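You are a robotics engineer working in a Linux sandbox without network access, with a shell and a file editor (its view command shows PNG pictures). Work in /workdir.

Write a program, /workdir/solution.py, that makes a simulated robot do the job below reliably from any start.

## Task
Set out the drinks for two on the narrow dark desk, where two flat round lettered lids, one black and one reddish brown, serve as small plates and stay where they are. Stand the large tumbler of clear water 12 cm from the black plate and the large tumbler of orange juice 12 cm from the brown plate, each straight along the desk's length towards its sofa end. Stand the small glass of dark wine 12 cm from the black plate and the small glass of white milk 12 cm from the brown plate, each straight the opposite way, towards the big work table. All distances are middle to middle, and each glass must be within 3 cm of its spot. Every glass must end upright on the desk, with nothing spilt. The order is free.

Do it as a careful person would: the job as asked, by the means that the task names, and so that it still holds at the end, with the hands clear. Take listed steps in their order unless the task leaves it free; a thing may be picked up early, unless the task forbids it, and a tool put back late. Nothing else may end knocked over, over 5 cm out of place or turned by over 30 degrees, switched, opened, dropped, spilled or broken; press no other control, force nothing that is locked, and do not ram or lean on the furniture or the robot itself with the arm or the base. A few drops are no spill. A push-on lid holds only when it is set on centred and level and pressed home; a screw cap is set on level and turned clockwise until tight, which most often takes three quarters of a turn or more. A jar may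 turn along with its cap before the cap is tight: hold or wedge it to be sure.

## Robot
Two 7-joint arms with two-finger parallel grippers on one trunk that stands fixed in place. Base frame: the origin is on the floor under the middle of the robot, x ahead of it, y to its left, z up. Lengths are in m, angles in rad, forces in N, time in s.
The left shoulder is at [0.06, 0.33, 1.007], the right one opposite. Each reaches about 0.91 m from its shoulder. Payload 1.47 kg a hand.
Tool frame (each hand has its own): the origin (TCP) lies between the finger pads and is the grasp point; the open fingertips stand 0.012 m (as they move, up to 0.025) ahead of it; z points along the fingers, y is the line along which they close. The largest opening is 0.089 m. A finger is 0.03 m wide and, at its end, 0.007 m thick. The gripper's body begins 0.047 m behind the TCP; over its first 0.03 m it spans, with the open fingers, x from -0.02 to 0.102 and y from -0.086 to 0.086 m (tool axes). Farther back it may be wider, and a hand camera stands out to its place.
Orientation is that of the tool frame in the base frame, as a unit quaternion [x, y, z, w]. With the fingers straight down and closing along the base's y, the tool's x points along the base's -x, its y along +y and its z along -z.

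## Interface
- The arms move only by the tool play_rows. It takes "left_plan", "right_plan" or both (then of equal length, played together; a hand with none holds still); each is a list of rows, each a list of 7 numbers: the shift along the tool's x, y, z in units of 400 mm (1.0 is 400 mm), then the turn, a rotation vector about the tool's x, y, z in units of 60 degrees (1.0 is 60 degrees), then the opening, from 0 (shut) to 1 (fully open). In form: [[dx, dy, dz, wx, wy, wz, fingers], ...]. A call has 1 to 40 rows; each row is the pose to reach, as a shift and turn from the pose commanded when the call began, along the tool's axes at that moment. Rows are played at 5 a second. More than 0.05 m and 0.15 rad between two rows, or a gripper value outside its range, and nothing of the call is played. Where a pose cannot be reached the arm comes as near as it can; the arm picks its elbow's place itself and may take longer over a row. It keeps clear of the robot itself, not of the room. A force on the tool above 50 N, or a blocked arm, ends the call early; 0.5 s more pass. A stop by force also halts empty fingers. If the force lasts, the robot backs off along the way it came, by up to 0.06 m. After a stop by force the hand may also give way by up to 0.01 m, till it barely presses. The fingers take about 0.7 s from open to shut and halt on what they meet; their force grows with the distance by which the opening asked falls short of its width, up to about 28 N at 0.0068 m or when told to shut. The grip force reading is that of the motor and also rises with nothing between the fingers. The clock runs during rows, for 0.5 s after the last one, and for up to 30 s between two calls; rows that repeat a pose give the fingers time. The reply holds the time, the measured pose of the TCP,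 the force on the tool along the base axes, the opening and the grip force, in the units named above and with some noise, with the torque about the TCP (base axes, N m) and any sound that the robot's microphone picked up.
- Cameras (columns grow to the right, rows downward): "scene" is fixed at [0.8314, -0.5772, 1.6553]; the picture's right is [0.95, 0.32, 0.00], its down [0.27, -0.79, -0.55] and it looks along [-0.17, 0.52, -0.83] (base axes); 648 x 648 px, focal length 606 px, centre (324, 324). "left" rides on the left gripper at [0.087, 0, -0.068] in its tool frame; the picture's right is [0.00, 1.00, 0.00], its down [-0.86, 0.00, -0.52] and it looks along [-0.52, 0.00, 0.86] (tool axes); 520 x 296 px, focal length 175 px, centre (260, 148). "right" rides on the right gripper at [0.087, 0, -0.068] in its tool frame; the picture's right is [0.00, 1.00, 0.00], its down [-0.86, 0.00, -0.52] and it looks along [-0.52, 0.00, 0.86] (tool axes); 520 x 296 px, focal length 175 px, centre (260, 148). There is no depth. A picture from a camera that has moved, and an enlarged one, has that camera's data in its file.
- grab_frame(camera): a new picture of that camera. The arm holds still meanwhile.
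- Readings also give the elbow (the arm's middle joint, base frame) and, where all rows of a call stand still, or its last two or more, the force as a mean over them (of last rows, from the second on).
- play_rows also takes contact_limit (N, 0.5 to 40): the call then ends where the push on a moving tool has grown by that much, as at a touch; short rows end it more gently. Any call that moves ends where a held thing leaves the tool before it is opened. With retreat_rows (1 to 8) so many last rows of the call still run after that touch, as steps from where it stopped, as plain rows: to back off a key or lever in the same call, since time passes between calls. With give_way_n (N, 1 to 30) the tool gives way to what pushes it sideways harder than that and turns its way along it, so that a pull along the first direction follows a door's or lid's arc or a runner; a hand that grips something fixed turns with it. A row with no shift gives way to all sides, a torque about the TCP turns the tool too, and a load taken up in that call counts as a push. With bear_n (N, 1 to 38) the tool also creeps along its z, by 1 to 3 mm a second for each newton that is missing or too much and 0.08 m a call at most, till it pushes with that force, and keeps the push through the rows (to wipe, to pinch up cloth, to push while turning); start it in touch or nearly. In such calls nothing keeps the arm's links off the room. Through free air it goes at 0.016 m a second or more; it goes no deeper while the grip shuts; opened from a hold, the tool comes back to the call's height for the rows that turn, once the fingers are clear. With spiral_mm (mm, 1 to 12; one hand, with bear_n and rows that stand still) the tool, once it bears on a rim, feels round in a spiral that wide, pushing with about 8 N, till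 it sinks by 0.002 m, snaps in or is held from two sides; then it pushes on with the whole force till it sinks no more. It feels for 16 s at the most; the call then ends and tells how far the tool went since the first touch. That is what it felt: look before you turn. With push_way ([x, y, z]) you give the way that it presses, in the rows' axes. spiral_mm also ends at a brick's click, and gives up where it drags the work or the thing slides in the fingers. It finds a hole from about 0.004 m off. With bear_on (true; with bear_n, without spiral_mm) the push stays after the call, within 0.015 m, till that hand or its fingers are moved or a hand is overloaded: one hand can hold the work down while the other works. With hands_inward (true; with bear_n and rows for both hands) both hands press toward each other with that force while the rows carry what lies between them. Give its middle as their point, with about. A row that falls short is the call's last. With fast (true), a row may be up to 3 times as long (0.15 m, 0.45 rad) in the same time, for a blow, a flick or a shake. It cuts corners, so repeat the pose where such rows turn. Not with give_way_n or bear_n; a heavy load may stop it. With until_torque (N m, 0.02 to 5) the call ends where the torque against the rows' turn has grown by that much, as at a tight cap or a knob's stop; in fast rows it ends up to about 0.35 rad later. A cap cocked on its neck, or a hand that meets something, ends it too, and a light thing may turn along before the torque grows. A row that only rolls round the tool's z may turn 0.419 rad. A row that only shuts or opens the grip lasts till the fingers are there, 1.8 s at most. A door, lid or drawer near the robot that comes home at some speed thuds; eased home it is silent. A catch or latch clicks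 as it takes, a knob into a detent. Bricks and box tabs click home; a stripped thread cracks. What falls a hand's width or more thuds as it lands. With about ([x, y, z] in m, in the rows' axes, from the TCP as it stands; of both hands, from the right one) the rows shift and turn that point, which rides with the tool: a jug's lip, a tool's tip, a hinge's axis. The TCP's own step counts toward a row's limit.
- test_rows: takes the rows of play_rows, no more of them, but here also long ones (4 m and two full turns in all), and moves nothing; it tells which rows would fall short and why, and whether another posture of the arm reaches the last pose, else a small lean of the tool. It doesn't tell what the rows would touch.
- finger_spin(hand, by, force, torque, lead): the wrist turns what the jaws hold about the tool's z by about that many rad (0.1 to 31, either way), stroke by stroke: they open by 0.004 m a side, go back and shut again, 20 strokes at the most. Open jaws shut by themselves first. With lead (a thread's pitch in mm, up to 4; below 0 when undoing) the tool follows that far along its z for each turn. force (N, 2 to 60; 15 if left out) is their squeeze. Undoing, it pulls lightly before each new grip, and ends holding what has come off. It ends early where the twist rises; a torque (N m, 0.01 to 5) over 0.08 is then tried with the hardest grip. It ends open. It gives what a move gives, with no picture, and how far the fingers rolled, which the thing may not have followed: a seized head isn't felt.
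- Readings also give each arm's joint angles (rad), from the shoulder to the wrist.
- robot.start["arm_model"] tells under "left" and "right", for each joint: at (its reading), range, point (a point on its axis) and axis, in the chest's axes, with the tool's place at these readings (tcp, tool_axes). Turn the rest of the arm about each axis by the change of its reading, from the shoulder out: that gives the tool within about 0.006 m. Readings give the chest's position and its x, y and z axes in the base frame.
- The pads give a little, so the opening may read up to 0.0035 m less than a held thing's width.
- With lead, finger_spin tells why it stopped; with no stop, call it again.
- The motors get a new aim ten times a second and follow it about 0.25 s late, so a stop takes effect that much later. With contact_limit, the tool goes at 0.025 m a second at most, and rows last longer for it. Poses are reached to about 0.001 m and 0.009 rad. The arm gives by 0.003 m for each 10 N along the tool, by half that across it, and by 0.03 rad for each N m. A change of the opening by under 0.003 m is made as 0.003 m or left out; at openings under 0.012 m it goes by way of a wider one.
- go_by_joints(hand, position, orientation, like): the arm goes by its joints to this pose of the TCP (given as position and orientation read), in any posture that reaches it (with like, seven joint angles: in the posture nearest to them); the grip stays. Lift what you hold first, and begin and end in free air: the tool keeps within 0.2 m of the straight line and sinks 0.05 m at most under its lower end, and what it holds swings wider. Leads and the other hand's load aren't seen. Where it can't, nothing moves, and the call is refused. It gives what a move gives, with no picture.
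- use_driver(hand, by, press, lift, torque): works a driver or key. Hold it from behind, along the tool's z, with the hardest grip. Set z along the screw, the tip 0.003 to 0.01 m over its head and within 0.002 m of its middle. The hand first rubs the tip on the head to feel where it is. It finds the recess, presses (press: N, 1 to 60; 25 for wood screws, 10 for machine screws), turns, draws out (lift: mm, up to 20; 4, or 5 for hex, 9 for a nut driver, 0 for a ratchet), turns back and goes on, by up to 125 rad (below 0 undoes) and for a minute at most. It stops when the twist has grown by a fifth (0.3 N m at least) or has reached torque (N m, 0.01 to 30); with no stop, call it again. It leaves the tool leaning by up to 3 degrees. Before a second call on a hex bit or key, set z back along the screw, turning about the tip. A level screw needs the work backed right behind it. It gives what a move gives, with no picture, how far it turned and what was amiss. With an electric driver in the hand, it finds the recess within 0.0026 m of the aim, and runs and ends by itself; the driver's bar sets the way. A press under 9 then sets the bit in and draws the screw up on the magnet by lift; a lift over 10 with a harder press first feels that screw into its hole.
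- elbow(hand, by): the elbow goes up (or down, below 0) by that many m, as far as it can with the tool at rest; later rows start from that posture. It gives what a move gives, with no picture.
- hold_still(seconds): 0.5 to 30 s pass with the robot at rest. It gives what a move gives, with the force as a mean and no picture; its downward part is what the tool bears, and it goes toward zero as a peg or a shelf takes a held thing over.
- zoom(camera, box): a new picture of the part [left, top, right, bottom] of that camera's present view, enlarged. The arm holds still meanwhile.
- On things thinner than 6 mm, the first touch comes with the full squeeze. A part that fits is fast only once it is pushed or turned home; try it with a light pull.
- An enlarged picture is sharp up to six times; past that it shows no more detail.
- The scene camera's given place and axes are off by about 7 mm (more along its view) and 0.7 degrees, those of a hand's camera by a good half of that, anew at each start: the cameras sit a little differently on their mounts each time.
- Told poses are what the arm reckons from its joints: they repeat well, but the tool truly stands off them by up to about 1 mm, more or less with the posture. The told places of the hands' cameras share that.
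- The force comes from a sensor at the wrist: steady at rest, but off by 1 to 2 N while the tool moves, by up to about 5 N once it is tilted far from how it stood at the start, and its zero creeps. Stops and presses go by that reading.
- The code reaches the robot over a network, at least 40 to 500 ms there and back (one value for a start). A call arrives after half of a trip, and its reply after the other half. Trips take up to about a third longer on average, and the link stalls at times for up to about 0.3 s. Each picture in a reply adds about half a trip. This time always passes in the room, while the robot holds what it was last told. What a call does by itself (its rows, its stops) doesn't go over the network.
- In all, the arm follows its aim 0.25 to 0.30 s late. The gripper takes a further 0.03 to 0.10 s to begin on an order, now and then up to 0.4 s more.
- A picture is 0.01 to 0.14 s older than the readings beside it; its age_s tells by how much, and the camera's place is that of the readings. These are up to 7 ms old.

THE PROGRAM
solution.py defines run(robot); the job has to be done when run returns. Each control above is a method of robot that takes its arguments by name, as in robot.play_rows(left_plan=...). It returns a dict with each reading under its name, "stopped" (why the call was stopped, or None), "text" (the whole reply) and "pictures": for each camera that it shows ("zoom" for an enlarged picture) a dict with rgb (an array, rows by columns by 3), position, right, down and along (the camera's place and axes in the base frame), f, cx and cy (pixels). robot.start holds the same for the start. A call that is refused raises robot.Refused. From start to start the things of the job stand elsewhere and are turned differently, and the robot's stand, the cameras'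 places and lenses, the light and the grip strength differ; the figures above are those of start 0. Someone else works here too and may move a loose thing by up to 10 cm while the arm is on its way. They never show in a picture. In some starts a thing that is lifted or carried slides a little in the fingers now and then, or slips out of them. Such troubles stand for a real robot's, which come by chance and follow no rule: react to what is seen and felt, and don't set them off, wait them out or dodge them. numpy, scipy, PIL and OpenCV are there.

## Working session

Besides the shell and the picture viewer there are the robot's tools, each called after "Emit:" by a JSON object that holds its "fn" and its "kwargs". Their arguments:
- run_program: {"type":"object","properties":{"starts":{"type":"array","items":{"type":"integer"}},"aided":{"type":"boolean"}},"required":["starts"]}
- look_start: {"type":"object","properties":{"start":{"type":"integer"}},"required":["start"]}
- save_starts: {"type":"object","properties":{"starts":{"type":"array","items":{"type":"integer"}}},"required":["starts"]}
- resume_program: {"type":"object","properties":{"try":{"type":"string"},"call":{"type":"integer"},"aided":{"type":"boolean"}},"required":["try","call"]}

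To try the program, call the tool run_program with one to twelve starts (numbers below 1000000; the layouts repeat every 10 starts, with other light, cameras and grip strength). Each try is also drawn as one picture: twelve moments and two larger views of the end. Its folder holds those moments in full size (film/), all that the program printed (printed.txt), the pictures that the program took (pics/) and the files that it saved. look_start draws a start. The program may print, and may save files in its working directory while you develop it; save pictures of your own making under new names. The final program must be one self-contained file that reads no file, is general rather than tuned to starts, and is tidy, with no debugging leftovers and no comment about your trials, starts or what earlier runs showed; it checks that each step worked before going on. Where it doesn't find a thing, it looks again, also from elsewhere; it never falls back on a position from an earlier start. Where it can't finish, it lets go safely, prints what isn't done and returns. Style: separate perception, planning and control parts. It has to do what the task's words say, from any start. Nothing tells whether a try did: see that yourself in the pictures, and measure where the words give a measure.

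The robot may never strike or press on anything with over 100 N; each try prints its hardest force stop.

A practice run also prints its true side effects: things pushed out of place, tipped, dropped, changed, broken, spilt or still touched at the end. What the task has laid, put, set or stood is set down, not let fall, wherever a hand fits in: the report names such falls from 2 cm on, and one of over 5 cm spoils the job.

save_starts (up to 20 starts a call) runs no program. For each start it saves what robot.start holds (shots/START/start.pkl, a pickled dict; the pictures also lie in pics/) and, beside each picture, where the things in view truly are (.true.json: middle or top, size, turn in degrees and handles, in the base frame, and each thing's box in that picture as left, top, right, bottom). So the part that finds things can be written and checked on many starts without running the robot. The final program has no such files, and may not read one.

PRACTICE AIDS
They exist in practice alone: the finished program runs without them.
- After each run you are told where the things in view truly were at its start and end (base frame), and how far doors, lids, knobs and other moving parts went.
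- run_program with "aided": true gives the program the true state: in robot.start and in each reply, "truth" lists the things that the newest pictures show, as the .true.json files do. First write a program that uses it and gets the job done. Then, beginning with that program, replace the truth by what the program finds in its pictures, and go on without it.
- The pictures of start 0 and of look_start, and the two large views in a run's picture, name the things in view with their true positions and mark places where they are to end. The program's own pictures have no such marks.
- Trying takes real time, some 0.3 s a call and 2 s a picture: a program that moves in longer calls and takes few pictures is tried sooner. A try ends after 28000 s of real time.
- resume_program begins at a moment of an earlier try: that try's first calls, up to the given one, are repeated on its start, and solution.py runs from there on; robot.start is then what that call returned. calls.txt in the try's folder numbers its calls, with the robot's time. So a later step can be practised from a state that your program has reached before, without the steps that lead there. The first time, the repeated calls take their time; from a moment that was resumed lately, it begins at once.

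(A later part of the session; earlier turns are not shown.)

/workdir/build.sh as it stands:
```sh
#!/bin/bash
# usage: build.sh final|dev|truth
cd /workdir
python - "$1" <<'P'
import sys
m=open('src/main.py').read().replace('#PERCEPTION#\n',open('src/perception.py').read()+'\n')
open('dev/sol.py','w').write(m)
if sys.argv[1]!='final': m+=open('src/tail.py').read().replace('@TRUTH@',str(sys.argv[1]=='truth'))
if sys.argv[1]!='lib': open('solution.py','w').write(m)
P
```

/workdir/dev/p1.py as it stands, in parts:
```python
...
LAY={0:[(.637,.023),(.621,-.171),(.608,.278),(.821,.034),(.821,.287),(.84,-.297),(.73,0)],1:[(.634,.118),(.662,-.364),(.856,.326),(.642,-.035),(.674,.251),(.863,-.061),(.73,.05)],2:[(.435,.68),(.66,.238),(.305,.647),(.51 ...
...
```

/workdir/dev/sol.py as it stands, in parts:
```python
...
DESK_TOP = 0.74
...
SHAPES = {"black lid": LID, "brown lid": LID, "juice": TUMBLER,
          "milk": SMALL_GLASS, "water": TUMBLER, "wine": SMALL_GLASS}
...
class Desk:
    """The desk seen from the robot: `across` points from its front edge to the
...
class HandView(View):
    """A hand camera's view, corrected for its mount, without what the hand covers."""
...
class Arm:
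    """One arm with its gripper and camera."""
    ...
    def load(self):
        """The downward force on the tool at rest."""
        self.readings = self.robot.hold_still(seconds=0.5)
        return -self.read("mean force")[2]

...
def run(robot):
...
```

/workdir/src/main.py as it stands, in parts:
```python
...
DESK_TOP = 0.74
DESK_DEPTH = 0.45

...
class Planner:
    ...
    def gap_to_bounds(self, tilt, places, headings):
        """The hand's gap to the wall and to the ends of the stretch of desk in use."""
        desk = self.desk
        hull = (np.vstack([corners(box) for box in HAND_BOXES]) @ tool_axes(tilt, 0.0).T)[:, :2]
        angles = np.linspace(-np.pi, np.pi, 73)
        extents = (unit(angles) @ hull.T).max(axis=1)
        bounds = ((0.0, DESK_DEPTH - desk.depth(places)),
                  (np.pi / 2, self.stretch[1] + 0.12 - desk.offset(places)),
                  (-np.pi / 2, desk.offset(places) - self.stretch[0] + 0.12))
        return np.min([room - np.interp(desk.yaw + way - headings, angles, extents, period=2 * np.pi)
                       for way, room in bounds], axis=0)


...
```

View /workdir/dev/a.png

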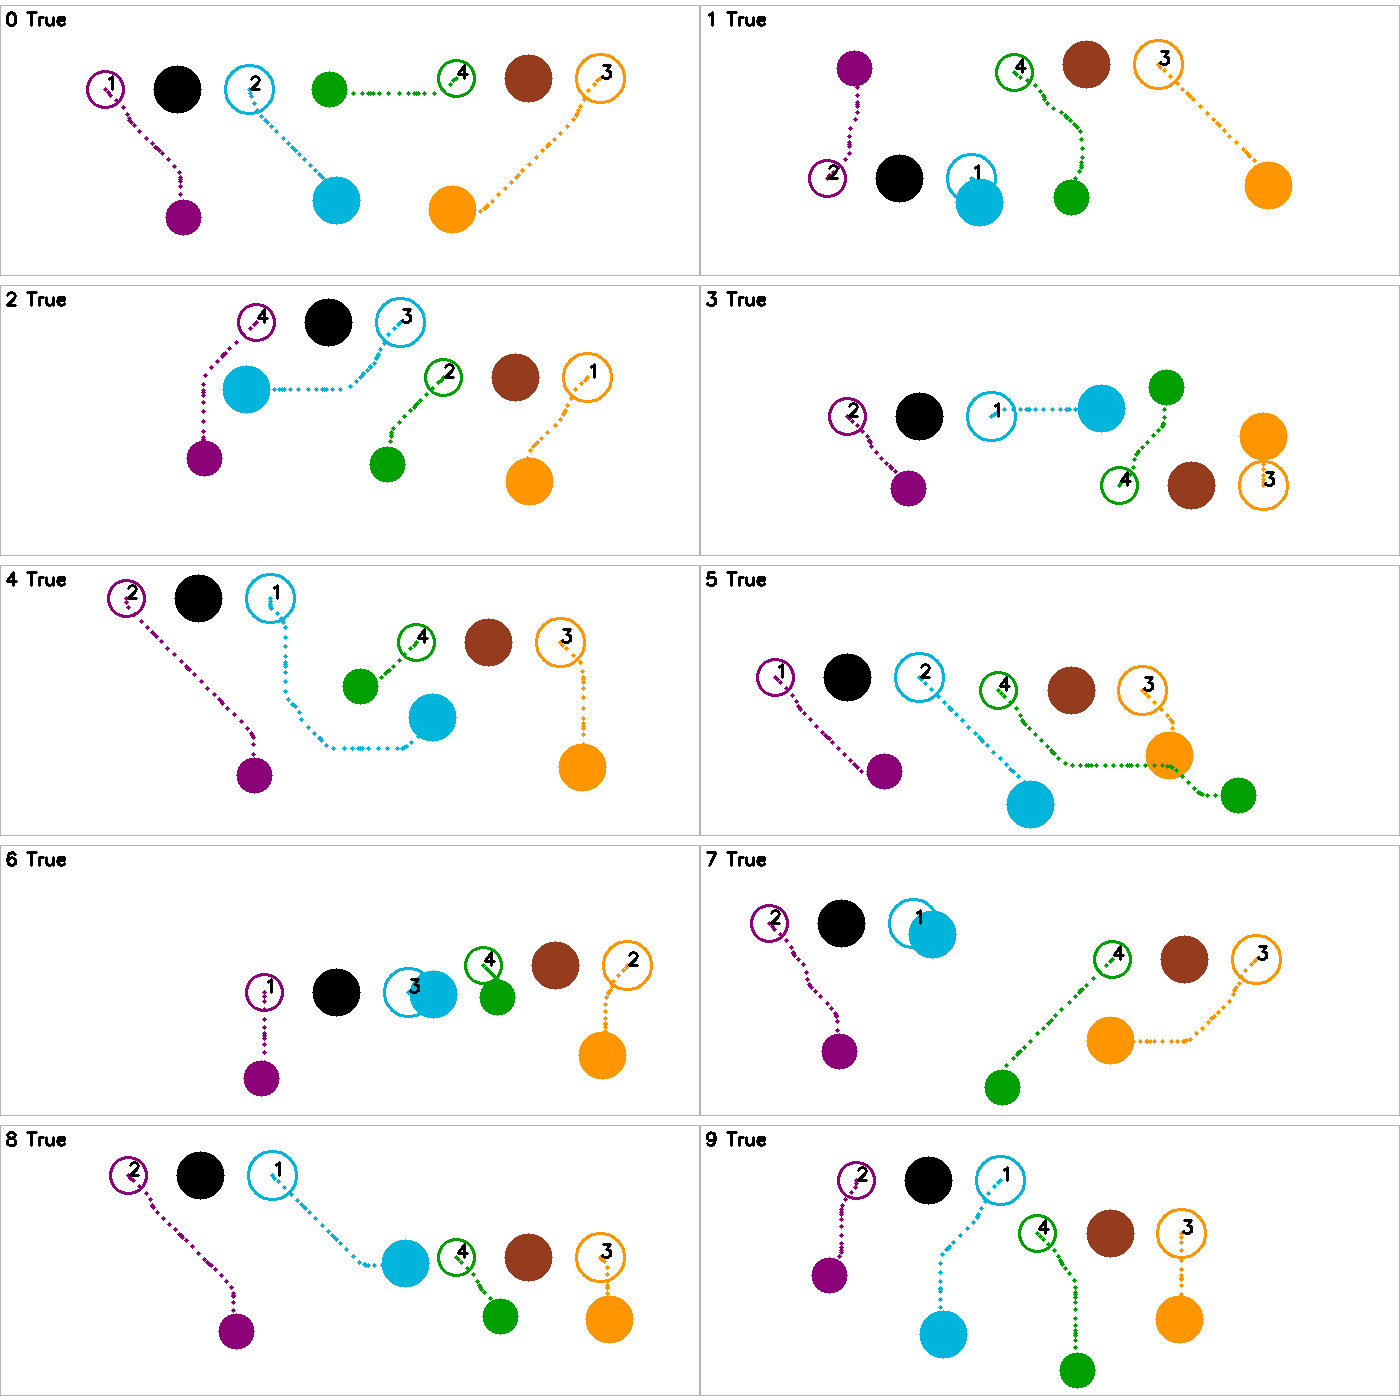

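```bash
cd /workdir && sed -i 's/bounds = ((0.0, DESK_DEPTH - desk.depth(places)),/bounds = ((0.0, DESK_DEPTH + WALL_GAP - desk.depth(places)),/; s/^DESK_DEPTH = 0.45/DESK_DEPTH = 0.45\nWALL_GAP = 0.01/' src/main.py && ./build.sh truth
```

```text
(no output)
```

Emit:
{"fn": "run_program", "kwargs": {"starts": [11,12], "aided": true}}

```text
start 11: the program ran to its end; ended at 341 s after 208 calls; force stops 0; side effects: none; picture: runs/008_start11/film.png
truly, at the start (base frame, m): tumbler middle [0.634, 0.118, 0.786], turned 135.0 degrees; narrow desk top top [0.73, 0.05, 0.74], turned 180.0 degrees; tumbler middle [0.662, -0.364, 0.786], turned 28.0 degrees; crystal candle holder middle [0.856, 0.326, 0.769], turned -169.0 degrees; crystal candle holder middle [0.642, -0.035, 0.769], turned -99.0 degrees; polish tin lid middle [0.674, 0.251, 0.744], turned 180.0 degrees
truly, at the end (base frame, m): tumbler middle [0.674, 0.131, 0.786], turned 137.0 degrees; narrow desk top top [0.73, 0.05, 0.74], turned 180.0 degrees; tumbler middle [0.862, -0.182, 0.786], turned 39.0 degrees; crystal candle holder middle [0.673, 0.371, 0.769], turned -167.0 degrees; crystal candle holder middle [0.85, 0.059, 0.769], turned -96.0 degrees
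truly, parts that move: speaker play key slides from 0 (shut) to 2 (open) mm: -0 at the start, -0 to -0 on the way, -0 at the end; speaker power key slides from 0 (shut) to 2 (open) mm: -0 at the start, -0 to -0 on the way, -0 at the end; desk drawer slides from 0 (shut) to 300 (open) mm: 0 at the start, 0 to 0 on the way, 0 at the end; speaker volume down key slides from 0 (shut) to 2 (open) mm: -0 at the start, -0 to -0 on the way, -0 at the end; speaker volume up key slides from 0 (shut) to 2 (open) mm: -0 at the start, -0 to -0 on the way, -0 at the end
All four drinks stand on their spots.

start 12: the program ran to its end; ended at 314 s after 218 calls; force stops 0; side effects: none; picture: runs/008_start12/film.png
truly, at the start (base frame, m): tumbler middle [0.435, 0.68, 0.786], turned -45.0 degrees; narrow desk top top [0.516, 0.516, 0.74], turned -135.0 degrees; tumbler middle [0.66, 0.238, 0.786], turned -92.0 degrees; crystal candle holder middle [0.305, 0.647, 0.769], turned -163.0 degrees; crystal candle holder middle [0.513, 0.425, 0.769], turned -25.0 degrees; polish tin lid middle [0.611, 0.662, 0.744], turned -135.0 degrees
truly, at the end (base frame, m): tumbler middle [0.694, 0.576, 0.786], turned -66.0 degrees; narrow desk top top [0.516, 0.516, 0.74], turned -135.0 degrees; tumbler middle [0.849, 0.291, 0.786], turned -86.0 degrees; crystal candle holder middle [0.527, 0.747, 0.769], turned 138.0 degrees; crystal candle holder middle [0.68, 0.46, 0.769], turned -24.0 degrees
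truly, parts that move: desk drawer slides from 0 (shut) to 300 (open) mm: 0 at the start, 0 to 0 on the way, 0 at the end; speaker play key slides from 0 (shut) to 2 (open) mm: -0 at the start, -0 to -0 on the way, -0 at the end; speaker volume down key slides from 0 (shut) to 2 (open) mm: -0 at the start, -0 to -0 on the way, -0 at the end; speaker volume up key slides from 0 (shut) to 2 (open) mm: -0 at the start, -0 to -0 on the way, -0 at the end
All four drinks stand on their spots.
```

```bash
cd /workdir && cat > dev/show.py <<'EOF'
import sys,pickle,numpy as np; sys.path.insert(0,'dev')
from sol import *
np.set_printoptions(precision=3,suppress=True,linewidth=200)
L=pickle.load(open(sys.argv[1]+'/log.pkl','rb'))
for i,e in enumerate(L):
    k=e['kind']
    if k=='call':
        r=e['reply']; kw=e['kw']; n=e['name']
        if n in('grab_frame','zoom'): continue
        if n=='test_rows': print(i,n,r['text'][:100]); continue
        side=kw.get('hand') or ('left' if 'left_plan' in kw else 'right' if 'right_plan' in kw else side)
        a=Arm.__new__(Arm); a.side=side; a.readings=r; p=a.pose
        if len(sys.argv)>2 and p[2]>0.95 and not r['stopped'] and n!='go_by_joints': continue
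        print(i,'%.1f'%r['clock'],n[:5],side[0],len(kw.get(side+'_plan',[])),np.round(p[:3],4),np.degrees(p[3:]).round(1),'w %.4f'%r[side+'_width'],'F',r.get(side+'_mean force') or r[side+'_contact_force'],'J',np.round(r[side+'_joint angles'],1),'el %.2f'%r[side+'_elbow'][2],(r['stopped'] or '')[:60])
    elif k=='view': pass
    elif k=='move': print(i,'MOVE',e['move'] and e['move'][:4],'t %.1f'%e['time'])
    elif k=='refused': print(i,e)
    else: print(i,k,e['args'] if k=='locate' else '',e['result'])
EOF
python dev/show.py runs/008_start12 short
```

```text
0 find_desk  (np.float64(0.7853981633974483), np.float64(0.5080000000000002))
1 7.5 go_by l 0 [0.357 0.627 1.301] [104.9  45.2] w 0.0888 F [-1.6, 1.0, -0.7] J [-1.  -0.9  0.2  2.4  3.   0.3 -2.8] el 1.24 
4 measure_mount_error  [ 0.009 -0.004 -0.007  0.001  0.002 -0.001]
5 11.9 go_by l 0 [0.29  0.658 1.12 ] [29.8 54.8] w 0.0888 F [-0.1, 0.4, 0.2] J [-0.9 -0.7 -0.   2.4 -0.   0.9  0. ] el 1.27 
6 16.0 go_by r 0 [0.569 0.179 1.3  ] [105.1  44.9] w 0.0888 F [-3.5, 1.4, -3.8] J [ 1.8  0.5 -1.3  1.5  3.   0.4 -2.5] el 1.26 
9 measure_mount_error  [ 0.006 -0.003 -0.001 -0.001  0.001  0.002]
10 20.4 go_by r 0 [ 0.387 -0.101  1.12 ] [30.2 35. ] w 0.0888 F [-0.9, 1.0, -1.1] J [ 0.6 -0.7  0.   2.4  0.   0.9 -0. ] el 1.27 
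37 find_desk  (np.float64(0.7853981633974483), np.float64(0.5120000000000002))
38 find_things  {'water': array([0.435, 0.68 ]), 'juice': array([0.66 , 0.238]), 'wine': array([0.305, 0.647]), 'milk': array([0.513, 0.425]), 'brown lid': array([0.766, 0.376]), 'black lid': array([0.611, 0.662])}
39 MOVE (np.float64(0.7345875127366073), 'juice', 'left', np.float64(0.4363323129985824)) t 1.0
40 47.7 play_ l 16 [0.662 0.241 0.883] [25.  -8.7] w 0.0888 F [-0.2, -0.6, 0.3] J [-0.4  0.4  0.5  2.  -0.4  0.4  0.3] el 1.26 
41 test_rows every row is in reach
44 locate ['juice', array([0.66 , 0.238]), 0.012] [0.661 0.239]
45 50.1 play_ l 3 [0.662 0.238 0.861] [24.9 -8.6] w 0.0888 F [0.1, -0.6, 0.2] J [-0.3  0.4  0.5  2.  -0.5  0.3  0.3] el 1.26 
46 53.8 play_ l 15 [0.662 0.24  0.805] [25.4 -8.7] w 0.0888 F [-0.2, -0.5, 0.4] J [-0.2  0.5  0.3  2.  -0.6  0.2  0.5] el 1.24 
49 locate ['juice', array([0.66 , 0.238]), 0.007] [0.66  0.238]
50 55.1 hold_ l 0 [0.662 0.24  0.805] [25.4 -8.7] w 0.0888 F [-0.08, -0.45, 0.45] J [-0.2  0.5  0.3  2.  -0.6  0.2  0.5] el 1.24 
51 56.9 play_ l 2 [0.662 0.239 0.805] [25.4 -8.6] w 0.0788 F [1.0, -1.8, 1.74] J [-0.2  0.5  0.3  2.  -0.6  0.2  0.5] el 1.24 
52 58.4 play_ l 4 [0.66  0.238 0.822] [24.7 -9. ] w 0.0784 F [-0.2, -1.0, -4.0] J [-0.3  0.5  0.4  2.  -0.6  0.2  0.5] el 1.24 
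53 59.5 hold_ l 0 [0.66  0.238 0.822] [24.7 -8.9] w 0.0784 F [-0.1, -0.5, -3.53] J [-0.3  0.5  0.4  2.  -0.6  0.2  0.4] el 1.24 
54 61.6 play_ l 7 [0.711 0.274 0.822] [24.8 -4.9] w 0.0784 F [-0.2, -0.6, -3.5] J [-0.3  0.6  0.4  1.8 -0.6  0.3  0.4] el 1.22 
55 62.8 hold_ l 0 [0.711 0.274 0.822] [24.8 -4.9] w 0.0784 F [-0.34, -0.5, -3.54] J [-0.3  0.6  0.4  1.8 -0.6  0.3  0.4] el 1.22 
58 65.0 play_ l 7 [0.783 0.277 0.822] [25.4 -3.9] w 0.0784 F [-0.2, -0.5, -3.6] J [-0.2  0.8  0.4  1.5 -0.5  0.5  0.3] el 1.17 
59 66.1 hold_ l 0 [0.783 0.277 0.823] [25.4 -4. ] w 0.0784 F [-0.28, -0.34, -3.56] J [-0.2  0.8  0.4  1.5 -0.5  0.5  0.3] el 1.17 
62 68.3 play_ l 7 [0.851 0.291 0.822] [25.  -3.2] w 0.0784 F [0.5, -0.4, -3.4] J [-0.2  1.1  0.4  1.  -0.5  0.7  0.2] el 1.10 
63 69.5 hold_ l 0 [0.851 0.291 0.822] [25.  -3.2] w 0.0784 F [0.02, -0.46, -3.58] J [-0.2  1.1  0.4  1.  -0.5  0.7  0.2] el 1.10 
66 70.8 hold_ l 0 [0.851 0.291 0.822] [25.  -3.2] w 0.0784 F [0.01, -0.46, -3.58] J [-0.2  1.1  0.4  1.  -0.5  0.7  0.2] el 1.10 
67 74.3 play_ l 16 [0.852 0.291 0.805] [24.6 -2.6] w 0.0784 F [-0.5, -0.4, -2.1] J [-0.1  1.1  0.4  1.  -0.5  0.7  0.2] el 1.09 stopped in row 14 (left hand): the force on the tool changed
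68 75.4 hold_ l 0 [0.851 0.291 0.805] [24.6 -2.6] w 0.0784 F [-0.3, -0.33, -2.39] J [-0.1  1.1  0.4  1.  -0.5  0.7  0.2] el 1.09 
69 76.8 play_ l 5 [0.851 0.291 0.805] [24.8 -3.2] w 0.0784 F [0.1, -0.5, -1.6] J [-0.2  1.1  0.4  1.  -0.5  0.7  0.2] el 1.09 stopped in row 4 (left hand): the force on the tool changed 
70 78.0 hold_ l 0 [0.851 0.291 0.805] [24.8 -3.2] w 0.0784 F [-0.28, -0.46, -1.74] J [-0.2  1.1  0.4  1.  -0.5  0.7  0.2] el 1.09 
71 79.2 play_ l 4 [0.85  0.291 0.805] [24.8 -3.2] w 0.0784 F [-0.3, -0.5, -1.8] J [-0.2  1.1  0.4  1.  -0.5  0.7  0.2] el 1.09 stopped in row 3 (left hand): the force on the tool changed 
72 80.3 hold_ l 0 [0.85  0.291 0.805] [24.8 -3.2] w 0.0784 F [-0.56, -0.48, -1.97] J [-0.2  1.1  0.4  1.  -0.5  0.7  0.2] el 1.09 
73 81.5 play_ l 4 [0.851 0.291 0.805] [25.  -3.2] w 0.0784 F [0.2, -0.3, -2.0] J [-0.2  1.1  0.4  1.  -0.5  0.7  0.2] el 1.09 stopped in row 2 (left hand): the force on the tool changed 
74 83.1 play_ l 3 [0.851 0.291 0.805] [25.1 -3.2] w 0.0888 F [-0.07, -0.39, -0.03] J [-0.2  1.1  0.4  1.  -0.5  0.7  0.2] el 1.09 
75 85.4 play_ l 8 [0.85  0.29  0.895] [25.  -3.2] w 0.0888 F [0.0, -0.7, 0.3] J [-0.1  1.   0.4  1.  -0.4  0.8  0.2] el 1.13 
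103 find_desk  (np.float64(0.7853981633974483), np.float64(0.5120000000000002))
104 find_things  {'water': array([0.435, 0.68 ]), 'juice': array([0.849, 0.291]), 'wine': array([0.305, 0.647]), 'milk': array([0.513, 0.425]), 'brown lid': array([0.766, 0.376]), 'black lid': array([0.611, 0.662])}
105 MOVE (np.float64(0.6171433806072302), 'milk', 'left', np.float64(0.2617993877991494)) t 0.5
106 116.1 play_ l 10 [0.514 0.427 0.885] [15.4 12.1] w 0.0888 F [-0.2, 0.0, 0.0] J [-0.4 -0.1  0.2  2.5  0.   0.5 -0. ] el 1.30 
107 test_rows every row is in reach
110 locate ['milk', array([0.512, 0.423]), 0.012] [0.515 0.427]
111 118.5 play_ l 3 [0.515 0.426 0.863] [15.1 12. ] w 0.0888 F [-0.2, -0.1, 0.3] J [-0.4  0.   0.2  2.5  0.   0.4 -0. ] el 1.30 
112 123.7 play_ l 23 [0.514 0.427 0.774] [14.9 11.6] w 0.0888 F [0.1, -0.1, 0.2] J [-0.4  0.3  0.1  2.5 -0.2  0.1  0.1] el 1.28 
115 locate ['milk', array([0.512, 0.423]), 0.007] [0.512 0.423]
116 125.1 hold_ l 0 [0.514 0.427 0.773] [14.8 11.6] w 0.0888 F [-0.05, -0.28, 0.15] J [-0.4  0.3  0.1  2.5 -0.2  0.1  0.1] el 1.28 
117 126.5 play_ l 2 [0.514 0.427 0.774] [14.8 11.5] w 0.0620 F [-0.04, -0.35, 0.32] J [-0.4  0.3  0.1  2.5 -0.2  0.1  0.1] el 1.28 
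118 128.0 play_ l 4 [0.511 0.424 0.792] [14.7 12.1] w 0.0620 F [-0.2, -0.2, -1.4] J [-0.4  0.2  0.2  2.5 -0.1  0.2  0.1] el 1.29 
119 129.1 hold_ l 0 [0.511 0.424 0.792] [14.7 12.1] w 0.0620 F [-0.14, -0.28, -1.5] J [-0.4  0.2  0.2  2.5 -0.1  0.2  0.1] el 1.29 
120 131.2 play_ l 7 [0.554 0.456 0.792] [15.3 14.4] w 0.0620 F [0.0, -0.1, -1.6] J [-0.4  0.3  0.2  2.3 -0.2  0.2  0.1] el 1.27 
121 132.3 hold_ l 0 [0.554 0.456 0.792] [15.3 14.4] w 0.0620 F [-0.11, -0.11, -1.58] J [-0.4  0.3  0.2  2.3 -0.2  0.2  0.1] el 1.27 
124 134.5 play_ l 7 [0.616 0.461 0.792] [15.1 13.1] w 0.0620 F [0.0, -0.3, -1.7] J [-0.4  0.5  0.2  2.1 -0.2  0.4  0.1] el 1.25 
125 135.6 hold_ l 0 [0.616 0.462 0.792] [15.1 13.1] w 0.0620 F [0.01, -0.2, -1.69] J [-0.4  0.5  0.2  2.1 -0.2  0.4  0.1] el 1.25 
128 137.9 play_ l 7 [0.681 0.461 0.792] [15.  12.3] w 0.0620 F [-0.3, -0.3, -1.5] J [-0.3  0.6  0.2  1.8 -0.2  0.5  0.1] el 1.21 
129 139.0 hold_ l 0 [0.681 0.461 0.792] [15.  12.3] w 0.0620 F [-0.25, -0.27, -1.6] J [-0.3  0.6  0.2  1.8 -0.2  0.5  0.1] el 1.22 
132 140.3 hold_ l 0 [0.681 0.461 0.792] [15.  12.3] w 0.0620 F [-0.25, -0.29, -1.61] J [-0.3  0.6  0.2  1.8 -0.2  0.5  0.1] el 1.22 
133 144.0 play_ l 16 [0.682 0.461 0.774] [15.  12.3] w 0.0620 F [0.2, -0.1, 0.2] J [-0.3  0.7  0.1  1.8 -0.2  0.4  0.1] el 1.21 stopped in row 15 (left hand): the force on the tool changed
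134 145.2 hold_ l 0 [0.682 0.461 0.774] [15.  12.3] w 0.0620 F [0.3, -0.04, 0.36] J [-0.3  0.7  0.1  1.8 -0.2  0.4  0.1] el 1.21 
135 146.6 play_ l 3 [0.681 0.46  0.773] [14.9 11.9] w 0.0884 F [0.08, -0.24, 0.18] J [-0.3  0.7  0.1  1.8 -0.2  0.4  0.1] el 1.21 
136 149.4 play_ l 11 [0.681 0.461 0.895] [15.  11.9] w 0.0884 F [-0.4, 0.1, 0.4] J [-0.4  0.4  0.2  1.7 -0.1  0.7  0.1] el 1.25 
164 find_desk  (np.float64(0.7853981633974483), np.float64(0.5120000000000002))
165 find_things  {'water': array([0.435, 0.68 ]), 'juice': array([0.849, 0.291]), 'wine': array([0.305, 0.647]), 'milk': array([0.68, 0.46]), 'brown lid': array([0.766, 0.376]), 'black lid': array([0.611, 0.662])}
166 MOVE (np.float64(1.1649917714583777), 'water', 'left', np.float64(0.9599310885968813)) t 0.1
167 178.1 play_ l 7 [0.436 0.68  0.887] [55.  42.9] w 0.0884 F [-0.9, 0.5, 0.2] J [-1.1  0.2  0.4  2.7  0.1 -0.7 -0.1] el 1.28 
168 test_rows every row is in reach
171 locate ['water', array([0.436, 0.68 ]), 0.012] [0.436 0.681]
172 179.6 play_ l 3 [0.436 0.682 0.86 ] [55.1 42.9] w 0.0884 F [-0.6, 0.3, 0.2] J [-1.1  0.4  0.4  2.7  0.1 -0.8 -0.2] el 1.27 
173 182.6 play_ l 12 [0.436 0.681 0.816] [55.1 43. ] w 0.0884 F [-0.6, 0.1, 0.0] J [-1.   0.5  0.3  2.6  0.1 -1.  -0.2] el 1.23 
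176 locate ['water', array([0.436, 0.68 ]), 0.007] [0.436 0.68 ]
177 184.0 hold_ l 0 [0.436 0.681 0.816] [55.1 43. ] w 0.0884 F [-0.62, 0.11, 0.06] J [-1.   0.5  0.3  2.6  0.1 -1.  -0.2] el 1.23 
178 185.8 play_ l 2 [0.437 0.681 0.817] [55.2 43.3] w 0.0792 F [-0.73, 0.22, 0.27] J [-1.   0.5  0.3  2.6  0.1 -1.  -0.2] el 1.23 
179 187.3 play_ l 4 [0.437 0.68  0.834] [55.  43.3] w 0.0792 F [-0.8, 0.3, -4.0] J [-1.1  0.5  0.3  2.6  0.1 -0.9 -0.2] el 1.25 
180 188.4 hold_ l 0 [0.436 0.68  0.834] [55.  43.3] w 0.0792 F [-0.73, 0.36, -4.0] J [-1.1  0.5  0.3  2.6  0.1 -0.9 -0.2] el 1.25 
181 190.6 play_ l 7 [0.472 0.641 0.834] [55.1 36.9] w 0.0792 F [-0.8, 0.2, -3.8] J [-1.   0.5  0.4  2.6  0.1 -0.9 -0.2] el 1.25 
182 191.8 hold_ l 0 [0.472 0.641 0.834] [55.1 36.9] w 0.0792 F [-0.81, 0.27, -3.78] J [-1.   0.5  0.4  2.6  0.1 -0.9 -0.2] el 1.25 
185 194.2 play_ l 7 [0.519 0.595 0.833] [54.6 30.1] w 0.0792 F [-0.7, 0.0, -3.7] J [-0.9  0.5  0.4  2.6  0.1 -0.9 -0.2] el 1.24 
186 195.3 hold_ l 0 [0.518 0.595 0.833] [54.6 30.1] w 0.0792 F [-0.69, 0.05, -3.73] J [-0.9  0.5  0.4  2.6  0.1 -0.9 -0.2] el 1.24 
189 197.7 play_ l 7 [0.568 0.56  0.835] [55.2 24.4] w 0.0792 F [-0.9, 0.0, -3.8] J [-0.8  0.5  0.4  2.5  0.2 -0.8 -0.3] el 1.23 
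190 198.9 hold_ l 0 [0.568 0.56  0.835] [55.2 24.4] w 0.0792 F [-0.77, -0.01, -3.87] J [-0.8  0.5  0.4  2.5  0.2 -0.8 -0.3] el 1.23 
193 201.2 play_ l 7 [0.632 0.565 0.833] [54.8 22.1] w 0.0792 F [-0.6, -0.3, -3.7] J [-0.7  0.6  0.4  2.3  0.2 -0.7 -0.4] el 1.21 
194 202.5 hold_ l 0 [0.632 0.565 0.833] [54.9 22.1] w 0.0792 F [-0.54, -0.3, -3.72] J [-0.7  0.6  0.4  2.3  0.2 -0.7 -0.4] el 1.22 
197 204.9 play_ l 7 [0.696 0.577 0.835] [54.9 21.6] w 0.0792 F [-0.5, -0.1, -3.9] J [-0.6  0.7  0.3  2.   0.3 -0.6 -0.4] el 1.19 
198 206.0 hold_ l 0 [0.697 0.577 0.834] [54.9 21.6] w 0.0792 F [-0.55, -0.11, -3.86] J [-0.6  0.7  0.3  2.   0.3 -0.6 -0.4] el 1.19 
201 207.3 hold_ l 0 [0.697 0.577 0.834] [54.9 21.6] w 0.0792 F [-0.59, -0.12, -3.85] J [-0.6  0.7  0.3  2.   0.3 -0.6 -0.4] el 1.19 
202 210.8 play_ l 16 [0.696 0.577 0.817] [54.9 21.7] w 0.0792 F [-0.4, -0.1, -2.9] J [-0.6  0.8  0.3  2.   0.3 -0.6 -0.4] el 1.18 stopped in row 14 (left hand): the force on the tool changed
203 211.9 hold_ l 0 [0.696 0.577 0.817] [54.9 21.5] w 0.0792 F [-0.57, -0.23, -3.13] J [-0.6  0.8  0.3  2.   0.3 -0.6 -0.4] el 1.18 
204 213.0 play_ l 4 [0.696 0.577 0.817] [55.  21.7] w 0.0792 F [-0.5, -0.2, -2.8] J [-0.6  0.8  0.3  2.   0.3 -0.6 -0.4] el 1.18 stopped in row 2 (left hand): the force on the tool changed 
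205 214.1 hold_ l 0 [0.696 0.576 0.817] [55.  21.7] w 0.0792 F [-0.79, -0.19, -3.11] J [-0.6  0.8  0.3  2.   0.3 -0.6 -0.4] el 1.18 
206 215.4 play_ l 4 [0.697 0.577 0.817] [55.1 21.6] w 0.0792 F [-0.7, -0.2, -2.0] J [-0.6  0.8  0.3  2.   0.3 -0.6 -0.4] el 1.18 stopped in row 3 (left hand): the force on the tool changed 
207 216.5 hold_ l 0 [0.697 0.577 0.817] [55.  21.7] w 0.0792 F [-0.53, -0.16, -2.87] J [-0.6  0.8  0.3  2.   0.3 -0.6 -0.4] el 1.18 
208 217.7 play_ l 4 [0.697 0.577 0.817] [55.1 21.6] w 0.0792 F [-0.3, 0.0, -2.3] J [-0.6  0.8  0.3  2.   0.3 -0.6 -0.4] el 1.18 stopped in row 3 (left hand): the force on the tool changed 
209 219.4 play_ l 3 [0.697 0.577 0.817] [54.8 21.2] w 0.0888 F [-0.63, -0.24, -0.28] J [-0.6  0.8  0.3  2.   0.3 -0.6 -0.4] el 1.18 
210 221.4 play_ l 7 [0.696 0.578 0.895] [54.7 21.2] w 0.0888 F [-0.6, -0.3, -0.2] J [-0.6  0.6  0.3  2.   0.3 -0.4 -0.4] el 1.23 
238 find_desk  (np.float64(0.7853981633974483), np.float64(0.5120000000000002))
239 find_things  {'water': array([0.694, 0.576]), 'juice': array([0.849, 0.291]), 'wine': array([0.305, 0.647]), 'milk': array([0.68, 0.46]), 'brown lid': array([0.766, 0.376]), 'black lid': array([0.611, 0.662])}
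240 MOVE (np.float64(1.4310119267838473), 'wine', 'left', np.float64(0.7853981633974483)) t 0.0
241 249.3 play_ l 8 [0.304 0.647 0.885] [ 45.1 100.8] w 0.0888 F [-0.5, 1.6, -0.2] J [ 1.2  1.1 -1.6  2.7  0.9  0.4  0.6] el 1.14 
242 test_rows every row is in reach
245 locate ['wine', array([0.305, 0.645]), 0.012] [0.305 0.647]
246 250.9 play_ l 3 [0.305 0.646 0.863] [ 45.3 100.2] w 0.0888 F [-0.6, 1.8, -0.4] J [ 1.1  1.1 -1.5  2.7  1.   0.3  0.6] el 1.14 
247 256.3 play_ l 23 [0.306 0.647 0.774] [ 44.9 100.1] w 0.0888 F [-0.5, 1.4, -0.3] J [ 0.8  1.  -1.   2.7  1.2 -0.   0.5] el 1.15 
250 locate ['wine', array([0.305, 0.645]), 0.007] [0.305 0.645]
251 257.7 hold_ l 0 [0.305 0.647 0.774] [ 44.9 100.1] w 0.0888 F [-0.54, 1.46, -0.33] J [ 0.8  1.  -1.   2.7  1.2 -0.   0.5] el 1.15 
252 259.1 play_ l 2 [0.305 0.647 0.774] [ 45.  100.1] w 0.0616 F [-0.78, 1.43, -0.26] J [ 0.8  1.  -1.   2.7  1.2 -0.   0.5] el 1.15 
253 260.6 play_ l 4 [0.305 0.646 0.792] [ 44.9 100.1] w 0.0616 F [-0.7, 1.5, -2.1] J [ 0.9  1.  -1.1  2.7  1.2  0.1  0.6] el 1.15 
254 261.7 hold_ l 0 [0.305 0.646 0.791] [ 44.9 100.1] w 0.0616 F [-0.77, 1.43, -2.11] J [ 0.9  1.  -1.1  2.7  1.2  0.1  0.6] el 1.15 
255 264.5 play_ l 7 [0.323 0.667 0.792] [44.8 81.6] w 0.0616 F [-0.8, 1.0, -2.1] J [ 0.3  0.5 -0.7  2.8  0.7 -0.5  0.4] el 1.24 
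256 265.7 hold_ l 0 [0.323 0.667 0.792] [44.8 81.6] w 0.0616 F [-0.86, 0.95, -2.02] J [ 0.3  0.5 -0.7  2.8  0.7 -0.5  0.4] el 1.24 
259 267.9 play_ l 7 [0.332 0.677 0.792] [45.  55.7] w 0.0616 F [-0.4, 0.5, -1.9] J [-0.3  0.5 -0.6  2.8 -0.1 -0.8  0.4] el 1.25 
260 269.1 hold_ l 0 [0.332 0.677 0.792] [45.  55.9] w 0.0616 F [-0.56, 0.35, -1.89] J [-0.3  0.5 -0.6  2.8 -0.1 -0.8  0.4] el 1.25 
263 271.3 play_ l 7 [0.38  0.724 0.792] [44.7 50.8] w 0.0616 F [-0.9, -0.1, -1.6] J [-0.4  0.5 -0.6  2.6 -0.3 -0.7  0.4] el 1.24 
264 272.4 hold_ l 0 [0.38  0.724 0.792] [44.7 50.8] w 0.0616 F [-0.79, 0.25, -1.85] J [-0.4  0.5 -0.6  2.6 -0.3 -0.7  0.4] el 1.24 
267 274.7 play_ l 7 [0.453 0.739 0.792] [45.1 46.4] w 0.0616 F [-0.7, 0.1, -1.7] J [-0.4  0.6 -0.5  2.4 -0.3 -0.6  0.5] el 1.22 
268 275.8 hold_ l 0 [0.453 0.739 0.792] [45.1 46.4] w 0.0616 F [-0.77, 0.13, -1.79] J [-0.4  0.6 -0.5  2.4 -0.3 -0.6  0.5] el 1.22 
271 278.1 play_ l 7 [0.526 0.746 0.791] [45.  41.7] w 0.0616 F [-0.6, 0.2, -1.4] J [-0.5  0.7 -0.4  2.2 -0.4 -0.5  0.5] el 1.21 
272 279.2 hold_ l 0 [0.526 0.746 0.791] [45.  41.6] w 0.0616 F [-0.55, 0.13, -1.41] J [-0.5  0.7 -0.4  2.2 -0.4 -0.5  0.5] el 1.21 
275 280.6 hold_ l 0 [0.526 0.746 0.791] [45.  41.7] w 0.0616 F [-0.52, 0.13, -1.42] J [-0.5  0.7 -0.4  2.2 -0.4 -0.5  0.5] el 1.21 
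276 284.2 play_ l 15 [0.526 0.747 0.774] [45.  41.6] w 0.0616 F [-0.8, -0.1, 0.1] J [-0.5  0.7 -0.4  2.1 -0.4 -0.5  0.5] el 1.20 stopped in row 15 (left hand): the force on the tool changed
277 285.3 hold_ l 0 [0.526 0.747 0.774] [45.  41.6] w 0.0616 F [-0.72, 0.11, 0.2] J [-0.5  0.7 -0.4  2.1 -0.4 -0.5  0.5] el 1.20 
278 287.2 play_ l 3 [0.526 0.747 0.774] [45.  41.6] w 0.0888 F [-0.57, 0.09, 0.29] J [-0.5  0.7 -0.4  2.1 -0.4 -0.5  0.5] el 1.20 
279 290.2 play_ l 11 [0.526 0.746 0.895] [45.  41.6] w 0.0888 F [-0.7, 0.4, 0.2] J [-0.6  0.4 -0.2  2.2 -0.6 -0.2  0.5] el 1.26 
307 find_desk  (np.float64(0.7853981633974483), np.float64(0.5120000000000002))
308 find_things  {'water': array([0.694, 0.576]), 'juice': array([0.849, 0.291]), 'wine': array([0.527, 0.747]), 'milk': array([0.68, 0.46]), 'brown lid': array([0.766, 0.376]), 'black lid': array([0.611, 0.662])}
```

View /workdir/runs/008_start12/film.png

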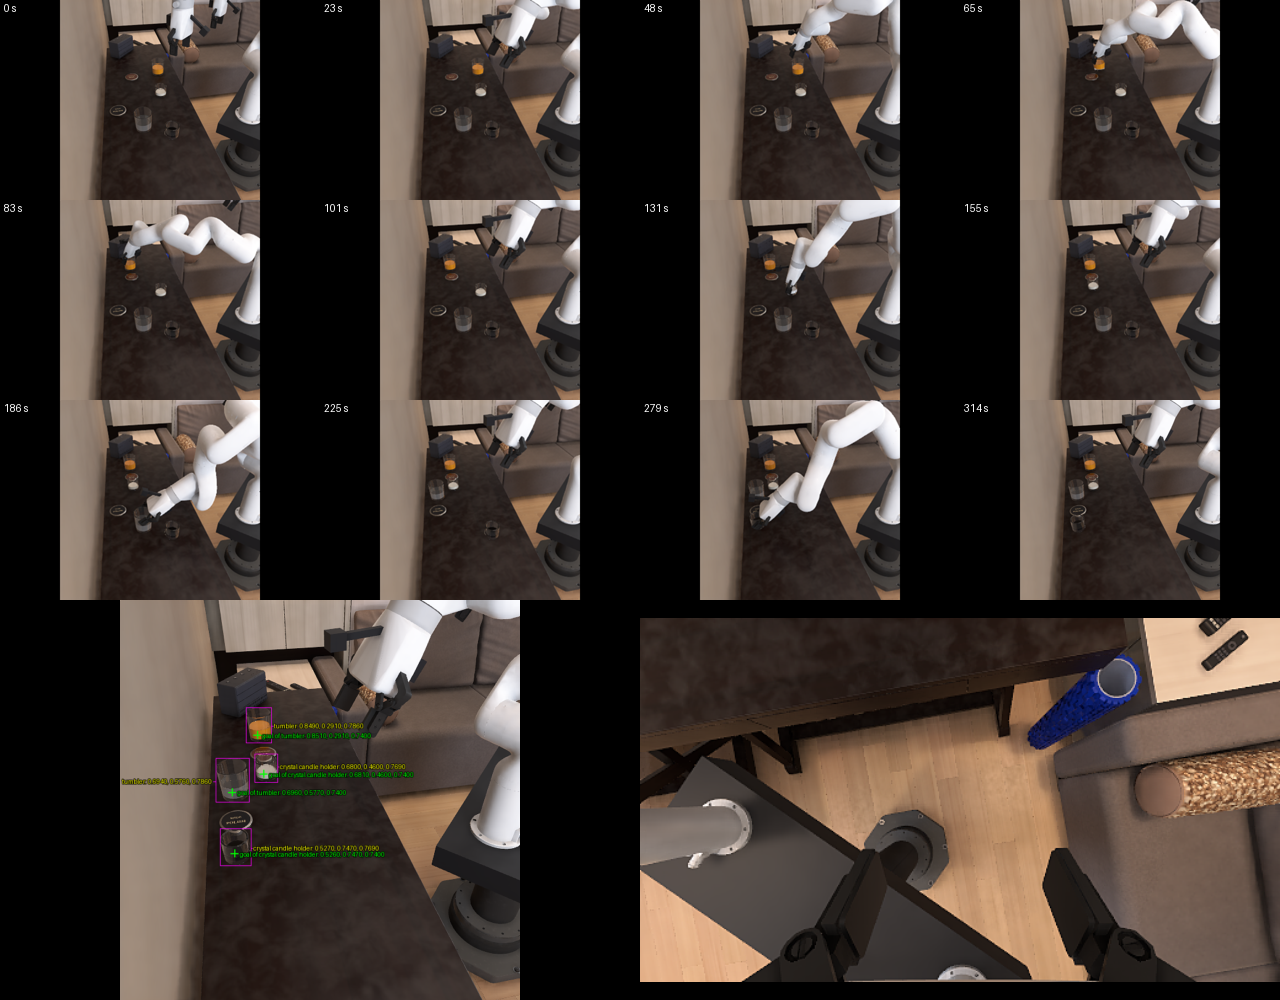

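```bash
cd /workdir && cat > dev/data.py <<'EOF'
import sys,pickle,glob,numpy as np; sys.path.insert(0,'dev')
from sol import *
from p1 import LAY
from PIL import Image
KIND={'tumbler':('water','juice'),'crystal candle holder':('wine','milk'),'polish tin lid':('black lid',),'wax tin lid':('brown lid',)}
def load(run):
    """yields events with tracked truth"""
    L=pickle.load(open(run+'/log.pkl','rb')); lay=int(run.split('start')[-1])%10
    l=np.array(LAY[lay]); T={n:np.array([*p,DESK_TOP+SHAPES[n].height/2]) for n,p in zip(['water','juice','wine','milk','black lid','brown lid'],l)}
    for e in L:
        tr=e['reply'].get('truth') if e['kind']=='call' else None
        for o in tr or []:
            if o['name'] in KIND and 'centre' in o:
                c=np.array(o['centre']); n=min(KIND[o['name']],key=lambda n:np.linalg.norm(T[n]-c)); T={**T,n:c}
        e['T']=T
    return L
def surveys(run):
    L=load(run); views=[]; out=[]
    for e in L:
        if e['kind']=='view' and 'survey' in e['by']: views.append(e['args'])
        if e['kind']=='find_desk' and e['result']: desk=Desk(*e['result'])
        if e['kind']=='find_things': out.append((views,desk,{n:p[:2] for n,p in e['T'].items()},e['result'])); views=[]
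    return out
EOF
python - <<'EOF'
import sys; sys.path.insert(0,'dev')
from data import *
S=surveys('runs/008_start11'); S2=surveys('runs/008_start12')
ims=[]
for a in S[0][0]+S2[4][0][:7]:
    v=HandView(*a); im=v.rgb.copy(); e=cv2.morphologyEx(v.clear,cv2.MORPH_GRADIENT,np.ones((2,2)))>0; im[e]=(0,255,0); ims.append(im)
Image.fromarray(np.vstack([np.hstack(ims[i:i+3]) for i in range(0,15,3)])).save('dev/a.png')
EOF
```

```text
(no output)
```

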